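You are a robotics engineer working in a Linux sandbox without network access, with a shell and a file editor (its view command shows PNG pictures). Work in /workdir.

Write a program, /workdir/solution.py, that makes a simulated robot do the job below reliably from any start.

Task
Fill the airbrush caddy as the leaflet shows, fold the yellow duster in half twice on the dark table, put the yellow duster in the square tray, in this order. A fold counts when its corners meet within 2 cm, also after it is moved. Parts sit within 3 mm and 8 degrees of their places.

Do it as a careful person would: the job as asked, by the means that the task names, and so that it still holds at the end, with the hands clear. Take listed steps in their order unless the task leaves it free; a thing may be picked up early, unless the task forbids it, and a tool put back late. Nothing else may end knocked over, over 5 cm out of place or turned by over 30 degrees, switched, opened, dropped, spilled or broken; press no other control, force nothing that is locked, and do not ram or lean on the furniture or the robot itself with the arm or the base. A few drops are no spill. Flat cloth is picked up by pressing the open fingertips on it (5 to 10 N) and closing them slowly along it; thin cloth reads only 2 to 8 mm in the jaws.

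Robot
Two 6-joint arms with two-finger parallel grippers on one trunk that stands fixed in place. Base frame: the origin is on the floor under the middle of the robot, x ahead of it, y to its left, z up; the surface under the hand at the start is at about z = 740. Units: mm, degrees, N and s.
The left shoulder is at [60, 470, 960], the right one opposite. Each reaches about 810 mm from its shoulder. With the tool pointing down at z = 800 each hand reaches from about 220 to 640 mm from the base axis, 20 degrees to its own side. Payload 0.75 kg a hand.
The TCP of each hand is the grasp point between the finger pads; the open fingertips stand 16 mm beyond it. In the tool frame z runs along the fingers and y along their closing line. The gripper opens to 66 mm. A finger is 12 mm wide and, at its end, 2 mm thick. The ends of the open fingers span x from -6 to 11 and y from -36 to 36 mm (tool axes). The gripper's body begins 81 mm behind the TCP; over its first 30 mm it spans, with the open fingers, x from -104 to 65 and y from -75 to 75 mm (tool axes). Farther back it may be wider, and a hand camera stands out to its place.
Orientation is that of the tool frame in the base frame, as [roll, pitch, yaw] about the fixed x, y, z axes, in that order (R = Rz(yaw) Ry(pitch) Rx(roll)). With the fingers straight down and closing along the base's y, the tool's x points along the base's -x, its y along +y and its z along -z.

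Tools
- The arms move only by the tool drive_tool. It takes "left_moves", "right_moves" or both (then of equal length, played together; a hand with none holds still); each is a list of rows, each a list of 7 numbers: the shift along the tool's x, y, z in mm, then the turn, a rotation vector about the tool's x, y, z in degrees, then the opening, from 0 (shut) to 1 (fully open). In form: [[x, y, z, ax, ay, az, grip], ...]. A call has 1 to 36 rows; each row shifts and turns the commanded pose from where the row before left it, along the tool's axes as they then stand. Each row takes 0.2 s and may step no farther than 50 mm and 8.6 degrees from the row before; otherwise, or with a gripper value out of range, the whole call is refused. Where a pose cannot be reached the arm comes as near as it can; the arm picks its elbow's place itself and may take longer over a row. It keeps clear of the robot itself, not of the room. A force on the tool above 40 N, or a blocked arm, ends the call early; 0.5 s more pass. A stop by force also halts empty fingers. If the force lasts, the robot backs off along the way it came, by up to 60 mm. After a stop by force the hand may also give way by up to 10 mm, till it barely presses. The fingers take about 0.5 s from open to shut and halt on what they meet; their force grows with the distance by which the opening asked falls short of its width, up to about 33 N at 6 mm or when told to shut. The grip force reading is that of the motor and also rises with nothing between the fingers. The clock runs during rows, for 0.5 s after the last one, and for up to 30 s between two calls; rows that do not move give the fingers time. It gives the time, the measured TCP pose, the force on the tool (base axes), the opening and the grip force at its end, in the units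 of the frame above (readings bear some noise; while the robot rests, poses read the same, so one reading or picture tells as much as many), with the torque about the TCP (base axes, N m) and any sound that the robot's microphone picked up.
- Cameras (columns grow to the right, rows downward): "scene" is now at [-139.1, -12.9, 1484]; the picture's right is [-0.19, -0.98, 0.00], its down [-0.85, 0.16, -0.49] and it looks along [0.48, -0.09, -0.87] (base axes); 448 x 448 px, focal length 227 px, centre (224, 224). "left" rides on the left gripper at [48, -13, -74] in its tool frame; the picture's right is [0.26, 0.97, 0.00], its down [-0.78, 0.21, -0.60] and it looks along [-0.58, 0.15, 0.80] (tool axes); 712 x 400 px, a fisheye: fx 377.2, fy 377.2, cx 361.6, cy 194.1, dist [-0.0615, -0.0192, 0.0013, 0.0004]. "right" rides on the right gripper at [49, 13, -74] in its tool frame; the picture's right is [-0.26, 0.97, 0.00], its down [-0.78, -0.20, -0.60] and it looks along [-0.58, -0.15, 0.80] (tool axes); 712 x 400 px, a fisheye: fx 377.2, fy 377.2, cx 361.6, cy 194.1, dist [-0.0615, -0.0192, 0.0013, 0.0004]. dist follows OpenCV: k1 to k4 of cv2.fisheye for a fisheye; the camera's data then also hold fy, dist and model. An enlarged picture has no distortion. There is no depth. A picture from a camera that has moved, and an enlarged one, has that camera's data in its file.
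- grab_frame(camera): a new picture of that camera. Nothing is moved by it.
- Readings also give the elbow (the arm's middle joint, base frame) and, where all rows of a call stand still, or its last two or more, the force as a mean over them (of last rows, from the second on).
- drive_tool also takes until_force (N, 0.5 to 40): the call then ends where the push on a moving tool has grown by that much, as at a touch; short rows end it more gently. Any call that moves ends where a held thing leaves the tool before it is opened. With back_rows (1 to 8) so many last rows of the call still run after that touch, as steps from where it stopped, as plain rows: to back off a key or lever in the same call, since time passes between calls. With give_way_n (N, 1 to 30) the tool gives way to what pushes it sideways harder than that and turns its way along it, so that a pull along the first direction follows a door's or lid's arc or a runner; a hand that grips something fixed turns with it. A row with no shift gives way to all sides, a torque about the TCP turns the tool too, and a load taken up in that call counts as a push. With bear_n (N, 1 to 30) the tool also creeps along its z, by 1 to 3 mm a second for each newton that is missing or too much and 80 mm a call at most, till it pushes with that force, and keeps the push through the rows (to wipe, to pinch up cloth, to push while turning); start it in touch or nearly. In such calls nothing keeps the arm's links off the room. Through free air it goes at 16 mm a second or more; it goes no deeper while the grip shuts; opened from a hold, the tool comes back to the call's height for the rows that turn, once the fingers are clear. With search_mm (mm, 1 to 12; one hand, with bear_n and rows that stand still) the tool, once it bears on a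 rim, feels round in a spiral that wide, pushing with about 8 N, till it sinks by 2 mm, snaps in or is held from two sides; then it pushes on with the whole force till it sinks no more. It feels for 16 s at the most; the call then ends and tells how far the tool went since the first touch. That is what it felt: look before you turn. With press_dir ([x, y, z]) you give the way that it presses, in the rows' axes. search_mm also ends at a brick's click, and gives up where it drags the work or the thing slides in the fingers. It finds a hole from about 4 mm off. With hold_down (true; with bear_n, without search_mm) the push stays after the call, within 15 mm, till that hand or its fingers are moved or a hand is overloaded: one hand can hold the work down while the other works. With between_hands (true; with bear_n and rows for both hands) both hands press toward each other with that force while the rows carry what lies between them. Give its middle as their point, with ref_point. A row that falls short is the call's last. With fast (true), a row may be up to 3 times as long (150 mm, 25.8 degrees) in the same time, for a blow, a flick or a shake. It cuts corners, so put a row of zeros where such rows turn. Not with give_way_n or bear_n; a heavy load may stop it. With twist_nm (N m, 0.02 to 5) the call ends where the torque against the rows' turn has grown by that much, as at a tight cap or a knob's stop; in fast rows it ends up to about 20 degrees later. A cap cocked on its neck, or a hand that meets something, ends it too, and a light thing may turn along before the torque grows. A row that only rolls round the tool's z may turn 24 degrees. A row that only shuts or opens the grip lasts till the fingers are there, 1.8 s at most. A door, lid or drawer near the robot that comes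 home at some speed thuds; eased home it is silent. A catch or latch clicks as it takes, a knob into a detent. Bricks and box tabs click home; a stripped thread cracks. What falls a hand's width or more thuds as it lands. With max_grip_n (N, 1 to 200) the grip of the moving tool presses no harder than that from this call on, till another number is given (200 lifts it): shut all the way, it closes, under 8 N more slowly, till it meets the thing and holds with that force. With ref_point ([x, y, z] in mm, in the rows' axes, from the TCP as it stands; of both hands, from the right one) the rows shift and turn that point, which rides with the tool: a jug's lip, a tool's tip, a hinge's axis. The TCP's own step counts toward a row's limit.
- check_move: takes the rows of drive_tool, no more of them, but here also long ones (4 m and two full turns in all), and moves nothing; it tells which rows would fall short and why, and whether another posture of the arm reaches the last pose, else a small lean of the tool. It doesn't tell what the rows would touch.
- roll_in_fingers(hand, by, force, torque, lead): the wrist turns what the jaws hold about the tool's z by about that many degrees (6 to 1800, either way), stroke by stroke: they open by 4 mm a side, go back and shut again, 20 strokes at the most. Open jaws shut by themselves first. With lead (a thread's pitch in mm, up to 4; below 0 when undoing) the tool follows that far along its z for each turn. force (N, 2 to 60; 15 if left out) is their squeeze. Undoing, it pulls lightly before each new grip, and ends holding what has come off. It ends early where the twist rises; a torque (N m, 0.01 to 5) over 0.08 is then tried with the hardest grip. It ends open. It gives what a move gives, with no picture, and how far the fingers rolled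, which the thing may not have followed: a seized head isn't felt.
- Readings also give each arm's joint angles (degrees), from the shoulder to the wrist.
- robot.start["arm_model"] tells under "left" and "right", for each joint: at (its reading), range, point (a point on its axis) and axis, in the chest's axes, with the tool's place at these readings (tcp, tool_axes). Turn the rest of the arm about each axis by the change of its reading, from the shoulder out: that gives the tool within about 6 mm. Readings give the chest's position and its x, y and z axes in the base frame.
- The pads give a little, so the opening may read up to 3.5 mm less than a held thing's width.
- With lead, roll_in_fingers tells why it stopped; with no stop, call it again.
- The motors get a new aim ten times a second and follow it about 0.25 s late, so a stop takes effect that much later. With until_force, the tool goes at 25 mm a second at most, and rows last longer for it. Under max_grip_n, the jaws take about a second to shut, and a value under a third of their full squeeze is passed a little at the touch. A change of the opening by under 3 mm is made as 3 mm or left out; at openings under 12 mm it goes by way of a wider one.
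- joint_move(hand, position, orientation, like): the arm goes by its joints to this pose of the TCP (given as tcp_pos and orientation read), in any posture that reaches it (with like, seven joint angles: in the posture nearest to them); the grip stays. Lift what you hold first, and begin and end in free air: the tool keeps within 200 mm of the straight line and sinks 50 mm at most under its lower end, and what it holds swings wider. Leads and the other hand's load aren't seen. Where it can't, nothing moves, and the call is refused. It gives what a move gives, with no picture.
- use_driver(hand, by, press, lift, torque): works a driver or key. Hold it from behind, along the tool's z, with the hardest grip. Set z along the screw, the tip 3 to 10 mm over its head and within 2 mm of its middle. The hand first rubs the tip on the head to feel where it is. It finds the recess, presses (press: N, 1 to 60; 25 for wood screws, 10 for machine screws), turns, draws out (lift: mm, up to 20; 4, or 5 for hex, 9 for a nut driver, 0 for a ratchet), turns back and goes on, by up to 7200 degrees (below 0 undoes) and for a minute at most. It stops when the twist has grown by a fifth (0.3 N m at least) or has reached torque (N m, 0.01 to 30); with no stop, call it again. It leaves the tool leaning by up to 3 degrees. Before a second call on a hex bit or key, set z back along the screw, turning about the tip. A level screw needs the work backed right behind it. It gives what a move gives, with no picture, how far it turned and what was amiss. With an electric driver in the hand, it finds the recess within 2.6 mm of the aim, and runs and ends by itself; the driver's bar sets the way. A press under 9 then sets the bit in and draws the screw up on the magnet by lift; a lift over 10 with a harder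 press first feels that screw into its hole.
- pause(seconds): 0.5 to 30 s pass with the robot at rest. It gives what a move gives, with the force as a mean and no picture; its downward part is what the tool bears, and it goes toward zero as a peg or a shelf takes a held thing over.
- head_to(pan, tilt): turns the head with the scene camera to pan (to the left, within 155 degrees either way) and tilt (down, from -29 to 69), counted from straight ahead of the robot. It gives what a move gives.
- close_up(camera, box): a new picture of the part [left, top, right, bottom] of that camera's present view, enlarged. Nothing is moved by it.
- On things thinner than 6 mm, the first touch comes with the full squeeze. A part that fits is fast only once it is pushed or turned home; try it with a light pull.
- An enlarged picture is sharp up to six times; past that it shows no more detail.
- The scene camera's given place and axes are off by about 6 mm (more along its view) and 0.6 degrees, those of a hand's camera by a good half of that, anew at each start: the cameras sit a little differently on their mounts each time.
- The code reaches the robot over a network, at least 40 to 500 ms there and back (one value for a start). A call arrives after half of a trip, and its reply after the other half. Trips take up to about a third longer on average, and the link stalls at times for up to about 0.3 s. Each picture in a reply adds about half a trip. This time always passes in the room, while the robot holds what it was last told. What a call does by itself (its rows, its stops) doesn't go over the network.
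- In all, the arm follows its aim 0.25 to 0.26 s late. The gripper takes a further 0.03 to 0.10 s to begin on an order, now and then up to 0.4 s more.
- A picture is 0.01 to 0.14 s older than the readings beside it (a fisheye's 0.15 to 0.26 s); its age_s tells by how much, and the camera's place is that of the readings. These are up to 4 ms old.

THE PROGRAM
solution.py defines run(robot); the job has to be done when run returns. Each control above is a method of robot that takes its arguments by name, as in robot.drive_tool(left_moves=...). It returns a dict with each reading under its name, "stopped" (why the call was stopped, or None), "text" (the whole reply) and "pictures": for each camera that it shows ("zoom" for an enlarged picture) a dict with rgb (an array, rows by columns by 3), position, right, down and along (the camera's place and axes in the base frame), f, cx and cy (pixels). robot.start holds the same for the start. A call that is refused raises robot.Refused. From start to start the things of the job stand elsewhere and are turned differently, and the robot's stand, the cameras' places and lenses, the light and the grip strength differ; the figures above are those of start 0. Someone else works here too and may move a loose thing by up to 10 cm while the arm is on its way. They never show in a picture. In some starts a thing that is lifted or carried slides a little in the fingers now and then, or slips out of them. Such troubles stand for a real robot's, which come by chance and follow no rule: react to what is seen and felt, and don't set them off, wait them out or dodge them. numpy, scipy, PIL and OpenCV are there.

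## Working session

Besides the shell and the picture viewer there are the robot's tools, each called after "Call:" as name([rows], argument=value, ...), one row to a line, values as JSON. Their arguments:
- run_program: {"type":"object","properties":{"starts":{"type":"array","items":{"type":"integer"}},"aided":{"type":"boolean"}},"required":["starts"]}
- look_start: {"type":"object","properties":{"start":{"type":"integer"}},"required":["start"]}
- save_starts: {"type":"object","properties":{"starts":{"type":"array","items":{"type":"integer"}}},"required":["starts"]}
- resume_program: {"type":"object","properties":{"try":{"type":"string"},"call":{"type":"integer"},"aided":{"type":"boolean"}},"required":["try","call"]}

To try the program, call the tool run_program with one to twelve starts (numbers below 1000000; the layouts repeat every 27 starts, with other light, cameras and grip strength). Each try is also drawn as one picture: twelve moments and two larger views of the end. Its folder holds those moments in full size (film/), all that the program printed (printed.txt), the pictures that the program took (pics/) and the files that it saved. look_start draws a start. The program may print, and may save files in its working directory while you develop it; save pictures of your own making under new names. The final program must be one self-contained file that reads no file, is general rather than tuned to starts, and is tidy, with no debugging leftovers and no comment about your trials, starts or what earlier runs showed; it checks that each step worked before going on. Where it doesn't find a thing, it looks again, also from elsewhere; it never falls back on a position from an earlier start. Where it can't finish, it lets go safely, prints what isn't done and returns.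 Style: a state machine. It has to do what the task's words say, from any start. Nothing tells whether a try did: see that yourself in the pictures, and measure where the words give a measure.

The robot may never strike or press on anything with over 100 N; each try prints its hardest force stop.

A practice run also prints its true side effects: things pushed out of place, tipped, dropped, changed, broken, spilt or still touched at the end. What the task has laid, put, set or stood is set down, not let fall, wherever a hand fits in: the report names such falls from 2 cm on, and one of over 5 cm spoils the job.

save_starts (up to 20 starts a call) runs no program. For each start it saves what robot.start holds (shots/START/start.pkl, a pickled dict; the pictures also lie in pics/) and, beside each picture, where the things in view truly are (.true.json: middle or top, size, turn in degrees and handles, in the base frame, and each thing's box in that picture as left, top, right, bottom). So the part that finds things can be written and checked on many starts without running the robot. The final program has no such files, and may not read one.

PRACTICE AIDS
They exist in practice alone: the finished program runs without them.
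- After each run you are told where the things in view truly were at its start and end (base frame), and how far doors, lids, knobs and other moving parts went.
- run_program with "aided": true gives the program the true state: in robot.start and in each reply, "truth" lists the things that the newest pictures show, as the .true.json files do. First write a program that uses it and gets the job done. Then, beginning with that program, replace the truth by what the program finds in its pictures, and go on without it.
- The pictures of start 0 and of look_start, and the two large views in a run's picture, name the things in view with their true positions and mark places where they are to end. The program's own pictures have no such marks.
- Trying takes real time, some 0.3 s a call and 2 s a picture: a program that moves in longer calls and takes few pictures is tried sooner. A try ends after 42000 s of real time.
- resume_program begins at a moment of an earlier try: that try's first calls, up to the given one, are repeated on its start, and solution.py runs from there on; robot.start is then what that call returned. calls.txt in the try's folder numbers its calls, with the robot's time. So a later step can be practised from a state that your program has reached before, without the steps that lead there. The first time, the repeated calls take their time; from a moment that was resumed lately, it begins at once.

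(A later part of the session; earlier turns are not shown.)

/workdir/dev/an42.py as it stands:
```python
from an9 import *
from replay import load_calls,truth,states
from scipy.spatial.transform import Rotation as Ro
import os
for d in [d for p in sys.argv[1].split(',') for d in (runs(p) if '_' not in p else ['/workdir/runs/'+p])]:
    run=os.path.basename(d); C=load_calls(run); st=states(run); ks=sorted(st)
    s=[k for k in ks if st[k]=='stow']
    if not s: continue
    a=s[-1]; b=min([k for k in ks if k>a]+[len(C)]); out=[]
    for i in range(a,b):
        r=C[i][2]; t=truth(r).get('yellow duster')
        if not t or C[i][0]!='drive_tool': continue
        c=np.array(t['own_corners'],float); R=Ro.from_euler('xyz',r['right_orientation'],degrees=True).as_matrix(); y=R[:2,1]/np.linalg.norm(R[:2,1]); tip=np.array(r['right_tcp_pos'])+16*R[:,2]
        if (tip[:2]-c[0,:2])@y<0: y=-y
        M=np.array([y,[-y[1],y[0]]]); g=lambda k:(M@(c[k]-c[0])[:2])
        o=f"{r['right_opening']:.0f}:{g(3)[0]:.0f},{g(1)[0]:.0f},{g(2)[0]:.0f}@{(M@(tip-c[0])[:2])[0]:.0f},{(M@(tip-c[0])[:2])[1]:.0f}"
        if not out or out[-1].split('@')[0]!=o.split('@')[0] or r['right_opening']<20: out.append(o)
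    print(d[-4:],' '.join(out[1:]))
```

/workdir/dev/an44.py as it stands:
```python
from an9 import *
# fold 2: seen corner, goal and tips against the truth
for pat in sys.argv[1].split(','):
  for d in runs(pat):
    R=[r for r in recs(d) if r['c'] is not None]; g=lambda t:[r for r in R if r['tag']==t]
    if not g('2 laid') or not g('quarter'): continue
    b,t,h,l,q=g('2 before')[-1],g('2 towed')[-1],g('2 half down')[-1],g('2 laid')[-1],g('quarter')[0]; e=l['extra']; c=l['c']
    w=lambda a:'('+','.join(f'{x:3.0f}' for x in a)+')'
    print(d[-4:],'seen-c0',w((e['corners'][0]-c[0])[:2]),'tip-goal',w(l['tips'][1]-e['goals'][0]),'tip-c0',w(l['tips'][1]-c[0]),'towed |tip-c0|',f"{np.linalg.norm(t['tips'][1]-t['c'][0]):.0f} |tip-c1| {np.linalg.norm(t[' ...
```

```bash
cd /workdir/dev; grep -H -o "VARIANT.*" ../runs/046*/notes.txt | sed 's/.*start//; s/.notes.txt:VARIANT//' | tr '\n' ' '; echo; grep TROUBLE ../runs/046*/notes.txt | cut -c1-150; python an20.py 046 ""; python an44.py 046; python an42.py 046 | cut -c1-300; python rect.py quarter 046 2.2
```

```text
7146 {'rot': 0, 'op': 44} 7176 {'rot': -8, 'op': 35} 7187 {'rot': -15, 'op': 44} 7217 {'rot': 0, 'op': 35} 7236 {'rot': -8, 'op': 44} 7274 {'rot': -15, 'op': 35} 7309 {'rot': 0, 'op': 44} 7323 {'rot': -8, 'op': 35} 7361 {'rot': -15, 'op': 44} 7373 {'rot': 0, 'op': 35} 7424 {'rot': -8, 'op': 44} 7434 {'rot': -15, 'op': 35} 
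../runs/046_start7434/notes.txt:[25 80s] TROUBLE fill the fingers do not get round the small colour cup
== 7146
    half n(4,14) f(-9,10) | e(0,57) | L (12,5)(-4,7)(3,26) ALL 26 | Q (11,5)(-4,3)(0,15) ALL 15 | tip(65,91) j3.2 | S (-2,16)(-6,1)(-9,14) ALL 17
== 7176
    half n(6,5) f(-8,8) | e(1,58) | L (12,2)(-9,13)(-6,13) ALL 24 | Q (11,1)(-11,14)(-10,10) ALL 26 | tip(97,60) j2.9 | S (8,7)(-3,4)(3,1) ALL 12
== 7187
    half n(7,8) f(-6,12) | e(2,61) | L (14,-2)(-10,17)(-4,28) ALL 35 | Q (15,-3)(-7,21)(-7,19) ALL 33 | tip(90,52) j3.5 | S (16,0)(-9,3)(-8,10) ALL 26
== 7217
    half n(7,1) f(-4,8) | e(0,58) | L (8,5)(-4,19)(-3,6) ALL 19 | Q (8,4)(-8,6)(-3,-1) ALL 16 | tip(106,70) j2.9 | S (10,4)(-1,5)(14,-6) ALL 19
== 7236
    half n(8,7) f(-3,16) | e(3,55) | L (14,0)(2,15)(2,29) ALL 32 | Q (14,0)(1,12)(1,19) ALL 23 | tip(115,59) j3.4 | S (13,2)(11,11)(13,18) ALL 25
== 7274
    half n(6,6) f(-5,10) | e(-0,57) | L (15,-2)(18,-2)(15,0) ALL 18 | Q (15,-2)(18,-4)(14,-2) ALL 19 | tip(124,65) j7.6 | S (13,2)(24,1)(29,-2) ALL 29
== 7309
    half n(4,-2) f(-6,0) | e(-3,56) | L (18,-23)(26,-15)(19,-9) ALL 30 | Q (17,-23)(28,-20)(23,-25) ALL 34 | tip(121,42) j3.0 | S (12,-24)(34,-17)(32,-22) ALL 39
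== 7323
    half n(3,12) f(-8,11) | e(-2,61) | L (-9,12)(-259,4)(-260,21) ALL 261 | half n(-4,18) f(-9,11) | e(-4,61) | L (33,-107)(66,-78)(62,-76) ALL 112 | R (32,-108)(65,-80)(63,-80) ALL 113
== 7361
    half n(9,5) f(-5,14) | e(-2,60) | L (13,0)(14,-4)(16,4) ALL 17 | Q (13,0)(14,-10)(16,-3) ALL 17 | tip(99,57) j3.9 | S (10,5)(18,-5)(20,2) ALL 20
== 7373
    half n(9,6) f(-2,14) | e(3,61) | L (13,3)(1,15)(3,16) ALL 17 | Q (13,2)(2,10)(6,8) ALL 14 | tip(85,83) j3.1 | S (7,6)(-1,12)(0,17) ALL 17
== 7424
    half n(7,8) f(-6,13) | e(-0,56) | L (8,6)(-8,15)(-1,22) ALL 22 | Q (8,6)(-8,11)(-4,13) ALL 17 | tip(105,59) j3.1 | S (3,7)(0,18)(2,19) ALL 19
== 7434
    half n(9,6) f(-2,15) | e(-1,60) | L (13,1)(-4,5)(-1,7) ALL 17 | Q (12,2)(-5,2)(-3,2) ALL 17 | tip(100,67) j2.9 | S (12,6)(0,0)(10,-2) ALL 14
7146 seen-c0 (  4,  1) tip-goal (  1,  1,  1) tip-c0 ( 45, 57, 23) towed |tip-c0| 207 |tip-c1| 50,48 j3.4 c1-tip (-36,-31, -4) c0 moved ( -1, -3) Q ( -4,  3) (  0, 15)
7176 seen-c0 (  4,  3) tip-goal (  0,  0,  0) tip-c0 ( 46, 56, 22) towed |tip-c0| 214 |tip-c1| 55,55 j2.8 c1-tip (-26,-48, -6) c0 moved (  0,  1) Q (-11, 14) (-10, 10)
7187 seen-c0 (  4,  5) tip-goal (  1,  0, -1) tip-c0 ( 48, 56, 22) towed |tip-c0| 207 |tip-c1| 56,56 j2.9 c1-tip (-16,-53, -9) c0 moved ( -3, -2) Q ( -7, 21) ( -7, 19)
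7217 seen-c0 (  3,  2) tip-goal (  2,  3,  0) tip-c0 ( 46, 59, 22) towed |tip-c0| 204 |tip-c1| 51,47 j2.9 c1-tip (-36,-31,  4) c0 moved ( -4, -5) Q ( -8,  6) ( -3, -1)
7236 seen-c0 (  4,  1) tip-goal ( -0,  1,  2) tip-c0 ( 46, 53, 25) towed |tip-c0| 210 |tip-c1| 48,48 j3.4 c1-tip (-31,-36, -8) c0 moved ( -1, -3) Q (  1, 12) (  1, 19)
7274 seen-c0 ( 20,-10) tip-goal (  1,  0, -0) tip-c0 ( 64, 41, 23) towed |tip-c0| 208 |tip-c1| 50,50 j2.8 c1-tip (-37,-29,-15) c0 moved ( -4, -9) Q ( 18, -4) ( 14, -2)
7309 seen-c0 ( 17,-24) tip-goal ( -0,  0,  0) tip-c0 ( 48, 37, 23) towed |tip-c0| 206 |tip-c1| 48,48 j3.0 c1-tip (-19,-44, -5) c0 moved (  0, -3) Q ( 28,-20) ( 23,-25)
7361 seen-c0 ( 21,-10) tip-goal ( -1, -0,  0) tip-c0 ( 65, 39, 23) towed |tip-c0| 211 |tip-c1| 53,51 j3.5 c1-tip (-39,-34, -3) c0 moved ( -2, -5) Q ( 14,-10) ( 16, -3)
7373 seen-c0 (  3,  6) tip-goal (  1,  1, -0) tip-c0 ( 43, 62, 23) towed |tip-c0| 212 |tip-c1| 54,52 j3.4 c1-tip (-28,-44,  3) c0 moved ( -1, -6) Q (  2, 10) (  6,  8)
7424 seen-c0 (  3,  0) tip-goal (  0,  2,  2) tip-c0 ( 43, 57, 24) towed |tip-c0| 202 |tip-c1| 48,49 j3.5 c1-tip (-35,-34,  4) c0 moved (  0, -2) Q ( -8, 11) ( -4, 13)
7434 seen-c0 (  2,  5) tip-goal (  0, -1, -1) tip-c0 ( 47, 52, 21) towed |tip-c0| 209 |tip-c1| 52,54 j2.9 c1-tip (-28,-45, -4) c0 moved (  1, -3) Q ( -5,  2) ( -3,  2)
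7146 44:11,-4,-0@114,57 44:11,-4,-1@114,59 9:10,-5,-7@80,75 5:8,-5,-9@70,87 3:8,-5,-10@61,90 3:9,-5,-10@48,93 3:13,-6,-9@41,91 3:2,-3,-8@41,90 3:-0,-5,-6@72,83 44:-0,-6,-7@84,83 44:-0,-6,-8@158,75
7176 35:10,-14,-12@109,68 35:11,-13,-11@111,68 7:13,-12,-11@98,62 6:13,-11,-7@102,59 3:13,-9,-3@89,72 3:12,-10,-3@79,73 3:12,-10,-4@71,69 3:10,-3,2@75,66 3:8,-3,4@99,66 44:8,-3,3@112,66
7187 44:15,-14,-13@103,69 44:15,-14,-12@104,69 6:15,-15,-12@89,66 4:16,-13,-10@89,65 4:17,-14,-12@81,63 4:17,-15,-13@70,64 4:20,-13,-12@66,61 4:19,-10,-9@64,61 4:16,-9,-8@92,62 44:16,-9,-9@104,62
7217 35:8,-8,-3@115,58 7:8,-9,0@90,77 3:9,-9,1@94,73 3:8,-7,5@90,76 3:8,-6,6@77,78 3:8,-6,7@67,73 3:10,-3,17@78,71 3:10,-1,17@109,66 44:10,-1,14@121,67
7236 44:14,-0,-1@118,59 4:14,4,8@114,53 3:14,5,9@114,52 3:14,8,11@108,64 3:14,8,10@97,66 3:14,9,11@91,62 3:14,11,12@91,57 3:13,12,15@115,56 44:13,11,14@128,54
7274 35:15,18,14@123,62 35:14,19,14@122,64 9:15,19,17@109,60 7:16,18,17@116,56 7:16,19,18@109,61 8:15,20,18@100,62 8:15,19,19@92,57 8:14,23,29@96,70 8:13,24,30@126,64 44:13,24,29@137,65
7309 44:16,27,22@121,48 44:17,28,22@122,47 8:17,28,22@104,43 5:16,27,24@114,37 3:17,32,31@113,43 3:19,35,34@98,51 3:18,35,31@88,47 3:10,31,28@88,46 3:12,35,34@120,43 44:12,34,32@132,44 44:11,34,32@202,35
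7361 44:13,16,16@119,64 44:12,16,16@118,63 8:14,16,15@99,64 7:15,17,15@101,63 7:15,17,16@97,63 6:14,17,17@86,62 4:15,16,16@77,55 4:11,18,17@76,62 4:10,18,20@103,58 44:10,18,20@113,59
7373 35:13,2,6@122,60 35:13,3,7@122,61 3:14,3,8@107,61 3:12,2,7@102,69 3:11,0,6@89,76 3:11,1,5@77,78 3:10,-1,2@63,77 3:6,-2,-1@62,84 3:6,-0,1@92,81 44:7,-0,1@106,81
7424 44:6,-10,-7@104,78 4:8,-8,-4@97,66 3:8,-3,2@103,57 3:8,-2,0@97,59 3:7,-2,0@87,58 3:8,-1,-0@79,55 3:3,-1,-2@73,67 3:3,1,1@104,62 44:3,-0,2@116,63
7434 35:11,-5,-3@107,75 35:12,-5,-2@108,74 4:11,-6,0@91,81 3:11,-6,3@91,81 3:11,-3,6@80,87 3:11,-3,8@67,85 3:11,-3,8@57,78 3:11,-1,14@67,81 3:11,1,14@94,84 44:11,0,10@106,86
```

View /workdir/dev/a.png

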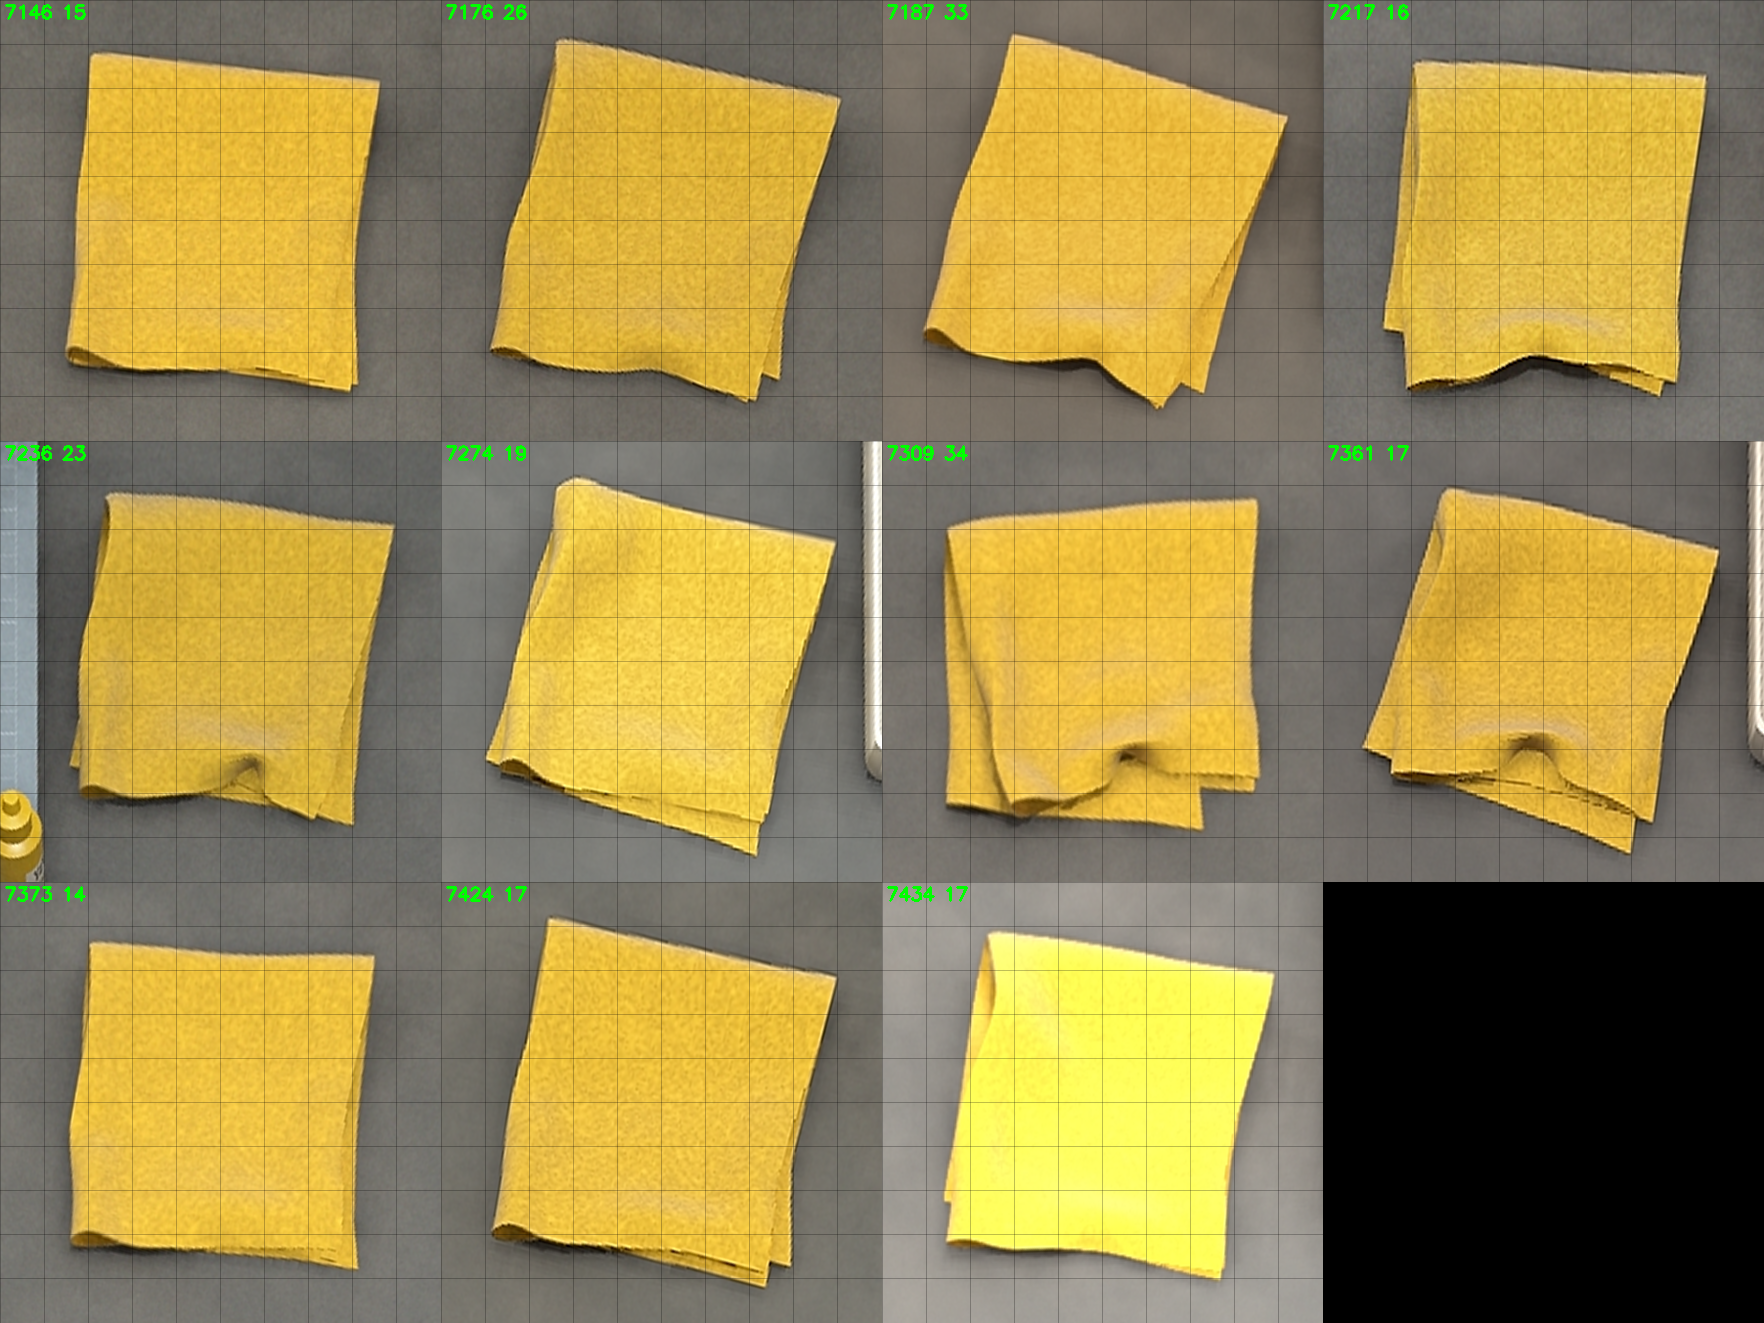

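```bash
cd /workdir; ls; cat src/70_cloth.py
```

```text
dev
pics
runs
shots
solution.py
src
start0


# ------------------------------------------------------ handling the duster

TIP = np.array([3.5, 0, Fingers.TIP])       # the middle of the fingertips

# How an edge is held. The fingers are set down `opening` apart and press with `force`, the one behind higher by
# `rise` (open, nearly shut); they shut with `push` against the drag. The edge falls `tab` ahead of them as they open.
Hold = namedtuple('Hold', 'layers opening rise force push tab')
SINGLE, DOUBLE, FOURFOLD = Hold(1, 35, (1.2, 0), 3, 0, 26), Hold(2, 46, (1.6, 1), 4, 2, 30), Hold(4, 44, (1.6, 1), 4, 2, 35)
def probe(*a): pass  # dev
record, seen, _job, _stage = probe, probe, [0], ['']  # dev


def tips_at(rotation, point):
    """Tool poses that have the fingertips at a point, for a rotation or a stack of them."""
    T = np.tile(np.eye(4), rotation.shape[:-2] + (1, 1))
    T[..., :3, :3], T[..., :3, 3] = rotation, point - rotation @ TIP
    return T


def tips(arm):
    return carry(arm.T, TIP)


def at_height(points, height):
    """Points moved to a height over the table."""
    return points * (1, 1, 0) + Z * (TABLE_Z + height)


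class Pinch:
    """One or two hands that hold an edge of the duster, `inset` from its corners. Their fingers close along `ahead`,
    the way that the edge faces. `sides` tells for each hand whether it is to the left (1) or to the right (-1) of
    that, and `cameras` whether its camera is on its outer (1) or inner side (-1). Points are rows, one for each hand."""
    LEANS = np.arange(-48, 49, 4.0)
    GAP, STEEPEST = 5, 14

    def __init__(self, world, hold, sides, cameras, leans, ahead, inset=0):
        self.world, self.hold, self.arms, self.sides = world, hold, list(sides), np.array(list(sides.values()))
        self.cameras, self.leans, self.ahead, self.inset = cameras, np.array(leans, float), ahead, inset
        self.attitudes, self.span = None, 0
        self.onward = Z * 5         # how much farther the hands have to be able to go from a stance

    @property
    def tilt(self):
        return np.arctan2(self.hold.rise[0], self.hold.opening) / RAD

    @property
    def across(self):
        return np.cross(Z, self.ahead)

    @property
    def outward(self):
        return np.outer(self.sides, self.across)

    @property
    def poses(self):
        return np.array([arm.T for arm in self.arms])

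    @property
    def points(self):
        return np.array([tips(arm) for arm in self.arms])

    def stance(self, points, tilt, play):
        """Tool poses with the fingertips at the points: in reach, clear of each other and near to the last ones.
        They may lean sideways, and differ by about `play` from the wished tilt, which puts the wrist ahead."""
        attitudes = np.array(list(itertools.product(self.LEANS, self.LEANS if play else [tilt])))
        rotations = turn(Z * bearing(self.ahead)) @ hinge(Y, attitudes[:, 1]) @ hinge(X, attitudes[:, 0])
        ranked = []
        for index, (arm, point) in enumerate(zip(self.arms, points)):
            poses = tips_at(rotations @ pointing(-90 * self.sides[index] * self.cameras[index]), point)
            cost = (((attitudes - (self.leans[index], tilt)) / (6 * len(self.arms), play or 1)) ** 2).sum(1)
            cost += posture_cost(arm, poses) + posture_cost(arm, shifted(poses, self.onward))
            if self.attitudes is not None:
                cost += (((attitudes - self.attitudes[index]) / 20) ** 2).sum(1)
            order, cloud = np.argsort(cost)[:min(150, np.isfinite(cost).sum())], hand_cloud(arm, max(arm.opening, 10))
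            if len(order):
                gap = self.world.clearance(shifted(poses[order], Z * 6), cloud, off_walls=8)
                cost[order] += np.maximum(8 - gap, 0) ** 2 / 8
                order = order[gap > 2.5]
            ranked.append([(cost[k], attitudes[k], poses[k], carry(poses[k], cloud)) for k in order])
        for choice in sorted(itertools.product(*ranked), key=lambda choice: sum(option[0] for option in choice))[:3000]:
            _, attitudes, poses, clouds = zip(*choice)
            if len(clouds) == 1 or cKDTree(clouds[0]).query(clouds[1], distance_upper_bound=22)[0].min() > 22:
                self.attitudes = np.array(attitudes)
                return np.array(poses)
        raise Trouble('the hands do not reach the duster')

    def through(self, stances, pace=0.4, opening=None, free=True):
        """Take the hands through stances, without a halt between them."""
        tip = pose(position=TIP)
        ways = np.array([self.poses, *stances]).swapaxes(0, 1) @ tip
        twists = np.array([list(map(twist_between, way, way[1:])) for way in ways])
        marks = np.r_[0, np.cumsum(np.maximum(norm(twists[..., :3]) / 45, norm(twists[..., 3:]) / 8).max(0) + 0.01)]
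        shares = np.interp(eased(int(2 + 1.5 * marks[-1] / pace)) * marks[-1], marks, np.arange(len(marks)))
        legs = np.minimum(shares.astype(int), len(stances) - 1)
        routes = [[twisted(way[leg], twist[leg] * (share - leg)) for leg, share in zip(legs, shares)] for way, twist in zip(ways, twists)]
        drive({arm: arm.route(route @ inverse(tip)) for arm, route in zip(self.arms, routes)}, opening, free)
        note('through', self.attitudes.ravel(), *[np.r_[tips(arm) - way[-1, :3, 3], arm.opening] for arm, way in zip(self.arms, ways)])  # dev

    def way_to(self, start, end, turned=0, play=20):
        """Stances from one set of points to another, whose line and the fingers turn by an angle on the way."""
        count = int(max(norm(end - start).max() / 45, abs(turned) / 12)) + 1
        stances, spokes = [], start - start.mean(0)
        rest = end - start.mean(0) - spokes @ turn(Z * turned).T
        for share in np.arange(1, count + 1) / count:
            self.ahead = turn(Z * turned / count) @ self.ahead
            stances.append(self.stance(start.mean(0) + spokes @ turn(Z * turned * share).T + rest * share, 0, play))
        return stances

    def go(self, *waypoints, turned=0, play=20, pace=0.4):
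        """Carry the edge through sets of points; on the last leg the fingers turn by an angle."""
        stops = [self.points, *waypoints]
        self.through([stance for start, end in zip(stops, waypoints)
                      for stance in self.way_to(start, end, turned * (end is waypoints[-1]), play)], pace)
        self.check_hold()

    def settle(self, points, within=2):
        settle(dict(zip(self.arms, points)), TIP, within, 2, 1)

    def check_hold(self):
        if min(arm.opening for arm in self.arms) < 0.4:
            raise Trouble('the duster is not in the fingers')

    def standing(self, T, point, opening):
        """A tool pose, shifted so that the fingertip ahead stands with its inner edge at a point."""
        side = np.sign(T[:3, 1] @ self.ahead)
        T = tips_at(T[:3, :3], point - T[:3, 1] * side * opening / 2)
        sole = carry(T, [(x, side * (opening / 2 + y), Fingers.TIP) for x in (-2, 9) for y in (0, 2)])
        return shifted(T, Z * (point[2] - sole[:, 2].min()))

    def footing(self, edges):
        """Tool poses with the open fingers astride points of the edge, the one ahead just outside of it."""
        opening = self.hold.opening
        middles = at_height(edges + self.ahead * (self.GAP - opening / 2), 2 + self.hold.rise[0] / 2)
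        return np.array([self.standing(T, at_height(edge + self.ahead * self.GAP, 0), opening)
                         for T, edge in zip(self.stance(middles, self.tilt, 0), edges)])

    def edge_in(self, view, edge, within):
        """Where a view shows the edge, on the line along `ahead` through a point that is near to it."""
        offsets = cloth_rim(view, edge, within + 10) - edge
        beyond = (offsets @ self.ahead)[abs(offsets @ self.across) < 9].max(initial=-99)
        if abs(beyond) > within:
            raise Trouble("the duster's edge is not where it was seen")
        return edge + self.ahead * beyond

    def edge_seen(self, arm, edge, outward):
        """Where exactly to take the edge, as the hand camera sees it and, if that is in its view, the corner."""
        edge = at_height(edge, self.hold.layers)
        view, corner = arm.look(frame_at(edge + outward * self.inset / 2, 35 + self.inset / 2)), edge + outward * self.inset
        before = edge  # dev
        if self.inset and view.visible(corner + np.outer((0, 4, 8), self.ahead + outward), []).all():
            corner = cloth_corner(view, corner, self.ahead + outward, 22)
            edge = edge + outward * ((corner - edge) @ outward - self.inset)
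        edge = self.edge_in(view, edge, 30)
        mark(view, 'edge', [before, edge, edge + outward * self.inset]); note('edge', arm.name, edge - before)  # dev
        return edge

    def take(self, corners):
        """Pinch the edge and lift it a little. Gives the points at which it was taken."""
        edges, self.onward = corners - self.outward * self.inset, Z * 35
        footing = self.footing(edges)
        for arm, T in zip(self.arms, shifted(footing, -footing[:, :3, 2] * 40)):
            travel(self.world, arm, T, arm.WIDEST)
        edges = np.array([self.edge_seen(*each) for each in zip(self.arms, edges, self.outward)])
        over = shifted(self.footing(edges), Z * (8 + self.hold.layers))
        self.through([shifted(over, Z)], 0.3, self.hold.opening)
        for arm, T in zip(self.arms, over):
            arm.settle(T, TIP, tries=0)
        self.settle((over @ np.r_[TIP, 1])[:, :3], 1.2)
        self.leans, self.span = self.attitudes[:, 0], norm(edges[0] - edges[-1])
        record(_job[0], f'{_stage[0]} before', dict(edges=edges, set=dict(lean=self.leans[0])))  # dev
        self.scoop(at_height(edges + self.ahead * self.GAP, 0))
        self.through([shifted(self.poses, Z * 20)], 0.15, 0, False)
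        self.onward = Z * 5
        self.check_hold()
        return edges

    def press(self, poses, force):
        """Set the fingertips down at poses and press them on."""
        drive({arm: np.vstack([arm.route(straight(arm.T, T, count=3)), arm.pushing([T], -Z * force)])
               for arm, T in zip(self.arms, poses)}, free=False, max_grip_n=200)
        note('press', *[np.r_[tips(arm) - carry(T, TIP), arm.read('wrist_force')] for arm, T in zip(self.arms, poses)])  # dev

    def shutting(self, arm, start, widths):
        """The poses of a hand whose finger ahead goes the whole way while the jaws shut. It tilts so that both
        fingertips stay down, as far as the arm's joints allow."""
        rises = np.interp(widths, (12, self.hold.opening), self.hold.rise[::-1])
        tilts = np.clip(np.arctan2(rises, np.maximum(widths, 1)) / RAD, self.tilt, self.STEEPEST) - self.tilt
        for most in np.linspace(tilts[-1], 0, 6):
            poses = np.array([self.standing(pose(turn(self.across * min(tilt, most))) @ arm.T,
                                            start - self.ahead * (self.hold.opening - max(width, 3)), width)
                              for width, tilt in zip(widths, tilts)])
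            if (arm.margin(arm.calibration.joints(poses)) > (0, 0.5, 1, 0, 7, 0)).all():
                break
        note('tilts', self.tilt, most, arm.calibration.joints(poses)[[0, -1]].round().ravel())  # dev
        return poses

    def scoop(self, starts):
        """Press the fingertips down and close them slowly, so that the one ahead raises the edge."""
        hold, row = self.hold, 0
        widths = np.r_[np.linspace(hold.opening, 0, int(hold.opening / 3.3) + 1), 0, 0]
        ways = np.array([self.shutting(arm, start, widths) for arm, start in zip(self.arms, starts)])
        for _ in range(3):
            self.press(ways[:, row], hold.force)
            routes = {arm: arm.pushing(way[row + 1:], -Z * hold.force - self.ahead * hold.push) for arm, way in zip(self.arms, ways)}
            if not drive(routes, widths[row + 1:], free=False, expect_stop=True):
                break
            row = min(np.argmax(widths < min(arm.opening for arm in self.arms) + 1), len(widths) - 2)
        note('closed', *[np.r_[tips(arm) - carry(way[-1], TIP), arm.read('wrist_force'), arm.opening, arm.read('grasp_force')] for arm, way in zip(self.arms, ways)])  # dev

    def left_behind(self, head, edge):
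        """Whether some of the cloth still lies where the edge has been taken from."""
        view = head.glance(frame_at(edge - self.ahead * 30, 90))
        offsets = cloth_rim(view, edge, 120) - edge
        inward = -(offsets @ self.ahead)[abs(offsets @ self.outward[0] - 25) < 22].max(initial=-120)
        mark(view, 'under', [edge, edge - self.ahead * inward]); note('under', inward); record(_job[0], '2 taken', dict(under=inward))  # dev
        return inward < 55

    def corners_near(self, corners):
        """The corners that lie ahead, as far as the hand cameras show them. One on the outer side of its hand
        sees only the edge next to the corner."""
        corners = corners.copy()
        for index, (arm, outward, camera) in enumerate(zip(self.arms, self.outward, self.cameras)):
            spot = corners[index] - outward * 70 * (camera > 0)
            view = arm.look(frame_at(spot, 35))
            before = corners[index].copy()  # dev
            with suppress(Trouble):
                corners[index] += (self.edge_in(view, spot, 22) if camera > 0 else cloth_corner(view, spot, self.ahead + outward, 25)) - spot
            mark(view, 'corner', [spot, spot + corners[index] - before]); note('corner', arm.name, corners[index], corners[index] - before)  # dev
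        return corners

    def over(self, corners, short, height):
        """Where the fingertips are when the held corners are a little short of others, with the edge just taut."""
        points = at_height(corners - self.outward * self.inset - self.ahead * (self.hold.tab + short), height)
        return points.mean(0) + unit(points - points.mean(0)) * (self.span + 4) / 2

    def face(self, corners):
        """Turn `ahead` square to the line of two corners."""
        if len(corners) > 1:
            self.ahead = unit(np.cross(self.sides @ corners, Z))

    def lay_on(self, corners, radius, lead, drop, allowance):
        """Bring the held corners over the ones that lie ahead and let them go from the height `drop`.
        The layers do not slide on each other, so where the corners end is decided on the way down: the hands
        keep `lead` ahead of a slope of 45 degrees, and are off by `allowance` for the way that the corners fall.
        Gives the points at which the fingers opened."""
        thickness, tab = 4 * self.hold.layers, self.hold.tab
        self.face(corners)
        self.go(self.over(corners + allowance, radius - tab, radius - tab + 2),
                self.over(corners + allowance, 90 - lead, thickness + 85), play=12, pace=0.3)
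        corners = self.corners_near(corners)
        self.face(corners)
        self.onward = self.ahead * 24 + Z * 10
        for height in (66, 40):
            goals = self.over(corners + allowance, height - lead, thickness + height)
            self.go(goals, play=8, pace=0.12)
            if height > 50:
                self.settle(goals)
        goals = self.over(corners + allowance, 4.5, thickness + drop)
        self.go(goals + Z * 3 - self.ahead * 2, play=8, pace=0.15)
        self.settle(goals)
        probe('laid', self.arms, dict(corners=corners, goals=goals, attitudes=self.attitudes))  # dev
        self.let_go()
        return goals

    def let_go(self):
        """Open the finger ahead, so that the edge falls that way."""
        widths = np.linspace(0, 44, 4)[1:]
        along = Z * abs(self.poses[:, 2:3, 1]) + self.ahead * 0.6
        ways = [np.array([shifted(T, way * (width - 4) / 2) for width in widths]) for T, way in zip(self.poses, along)]
        drive({arm: arm.route(way) for arm, way in zip(self.arms, ways)}, widths, False)
        self.onward = Z * 5
        self.through([shifted(self.poses, Z * 18)], 0.2)

    def smooth(self, points):
        """Stroke out the ridge that the fingers have left in the edge: set them down astride of it and open them."""
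        widths, points = np.linspace(43, Arm.WIDEST, 8), at_height(points, 3)
        record(_job[0], '2 left')  # dev
        self.through(self.way_to(self.points, at_height(points, 45), 90, play=6), opening=widths[0])
        poses = np.array([self.standing(T, point + self.ahead * widths[0] / 2, widths[0])
                          for T, point in zip(self.stance(points, 0, 0), points)])
        self.through([shifted(poses, Z * 9)], 0.2)
        self.press(poses, 2)
        drive({arm: arm.pushing([T] * len(widths), -Z * 2) for arm, T in zip(self.arms, poses)}, widths, False)
        self.through([shifted(self.poses, Z * 22)], 0.2)

    def leave(self):
        up = self.points + Z * 30
        aside = up + Z * 30 + [Y * 70 * arm.side for arm in self.arms]
        self.through(self.way_to(self.points, up, play=8) + self.way_to(up, aside, play=8))


def trailing_corners(head, edge, ahead, width, height):
    """The right and the left corner of an edge that has been laid down, as far as the scene camera shows them."""
    view = head.glance(frame_at(at_height(edge, 0), width / 2 + 50))
    outwards = np.outer((-1, 1), np.cross(Z, ahead))
    corners = at_height(edge + outwards * width / 2, height)
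    for index, outward in enumerate(outwards):
        before = corners[index].copy()  # dev
        with suppress(Trouble):
            corners[index] = cloth_corner(view, corners[index], ahead + outward, 55)
        mark(view, 'corner', [before, corners[index]]); note('corner', 'head', corners[index], corners[index] - before)  # dev
    return corners


def fold_once(world, head, left, right):
    """Take the duster up by its near edge, turn it, lay half of it down and the other half on that."""
    duster, hang = world.duster, 238
    length, width = norm(duster.span), duster.width
    pinch = Pinch(world, SINGLE, {left: -1, right: 1}, (1, -1), (20, 4), unit(duster.span), 44)
    pinch.take(duster.corners[[3, 0]])

    edge = np.array([max(world.table_edge + 12 + width / 2, 422),
                     np.clip(-160, world.tray.middle[1] + 141, world.board_edge - 8 - length / 2), 0])
    spokes, turned = np.outer((-1, 1), X) * pinch.span / 2, wrap(-90 - bearing(pinch.ahead))
    high = at_height(edge - Y * 15, length)
    pinch.go(at_height(pinch.points, 110), high - X * 40 + Y * 60 + spokes @ turn(-Z * turned).T, high + spokes, turned=turned)
    way = [(5, hang), (45, hang - 22), (57, hang - 32), (length / 2 + 8, hang - length / 2 + 6)]
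    pinch.go(*[at_height(edge + Y * behind + spokes, height) for behind, height in way], pace=0.3)
    record(_job[0], '1 half down')  # dev
    pinch.lay_on(trailing_corners(head, edge, -Y, width, 1), length / 2, lead=16, drop=20, allowance=np.array([(3, 13, 0), (3, 4, 0)]))
    pinch.leave()


def fold_again(world, head, right):
    """Take the halved duster up by the middle of its near end, draw it out flat over the table's edge, and lay the
    held half on the other. Where the lower layer stays down, the upper one is only put back."""
    duster, hang, towing = world.duster, 243, 100
    length = norm(duster.span)
    pinch = Pinch(world, DOUBLE, {right: 1}, (-1,), (-4,), unit(duster.span), 56)
    taken = pinch.take(duster.corners[:1])
    pinch.go(at_height(taken - pinch.ahead * 76, 60), play=8, pace=0.25)
    if pinch.left_behind(head, taken[0]):
        pinch.go(at_height(taken - pinch.ahead * DOUBLE.tab, 18), play=8, pace=0.25)
        pinch.let_go()
        pinch.smooth(taken - pinch.ahead * 18)
        pinch.leave()
        return

    y = max(taken[0, 1], world.tray.middle[1] + 215)
    before, edge = np.array([[world.table_edge - 42, y, 0]]), np.array([[max(world.table_edge + 35, 335), y, 0]])
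    pinch.go(at_height(pinch.points, 130), at_height(before, length + 15), turned=wrap(180 - bearing(pinch.ahead)), pace=0.35)
    pinch.go(at_height(before, towing), at_height(edge + X * (hang + 48 - towing), towing), pace=0.3)
    record(_job[0], '2 towed')  # dev
    pinch.go(at_height(edge + X * (length / 2 + 8), hang - length / 2 + 6), pace=0.3)
    record(_job[0], '2 half down')  # dev
    crease, corner = trailing_corners(head, edge[0] + X * 15, -X, duster.width, 3)
    pinch.ahead = towards(180 + np.clip(bearing(corner - crease) + 90, -14, 5) + _V['rot'])
    laid = pinch.lay_on(corner[None], length / 2, lead=21, drop=16, allowance=np.array([0.5 + _V['rot'] * 0.45, 2 - _V['rot'] * 0.35, 0]))
    pinch.smooth(laid + pinch.ahead * 15)
    pinch.leave()


def stow(world, right):
    """Take the folded duster by its last fold, swing it round and draw it into the tray."""
    tray, duster = world.tray, world.duster
    pinch = Pinch(world, FOURFOLD, {right: -1}, (1,), (0,), -unit(duster.span))
    pinch.take(duster.edge_near(duster.corners.mean(0), pinch.ahead)[None])
    probe('taken', pinch.arms, size=45)  # dev
    turned = (bearing(tray.T[:3, 0]) - bearing(pinch.ahead) + 45) % 90 - 135
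    radius, ahead = norm(duster.span) / 2 - FOURFOLD.tab + 4, pinch.ahead
    for third in (1, 2, 3):
        spoke = turn(Z * turned * third / 3) @ ahead * (radius + 12 + 10 * third)
        pinch.go(at_height(duster.middle + spoke, 24 + 12 * third)[None], turned=turned / 3, pace=0.25)
    goal = at_height(tray.middle + pinch.ahead * radius, Tray.FLOOR + 16)[None]
    pinch.go(at_height(goal - pinch.ahead * 40, 66), pace=0.3)
    pinch.go(goal, play=12, pace=0.25)
    record(_job[0], '3 laid')  # dev
    pinch.let_go()
    pinch.leave()
```

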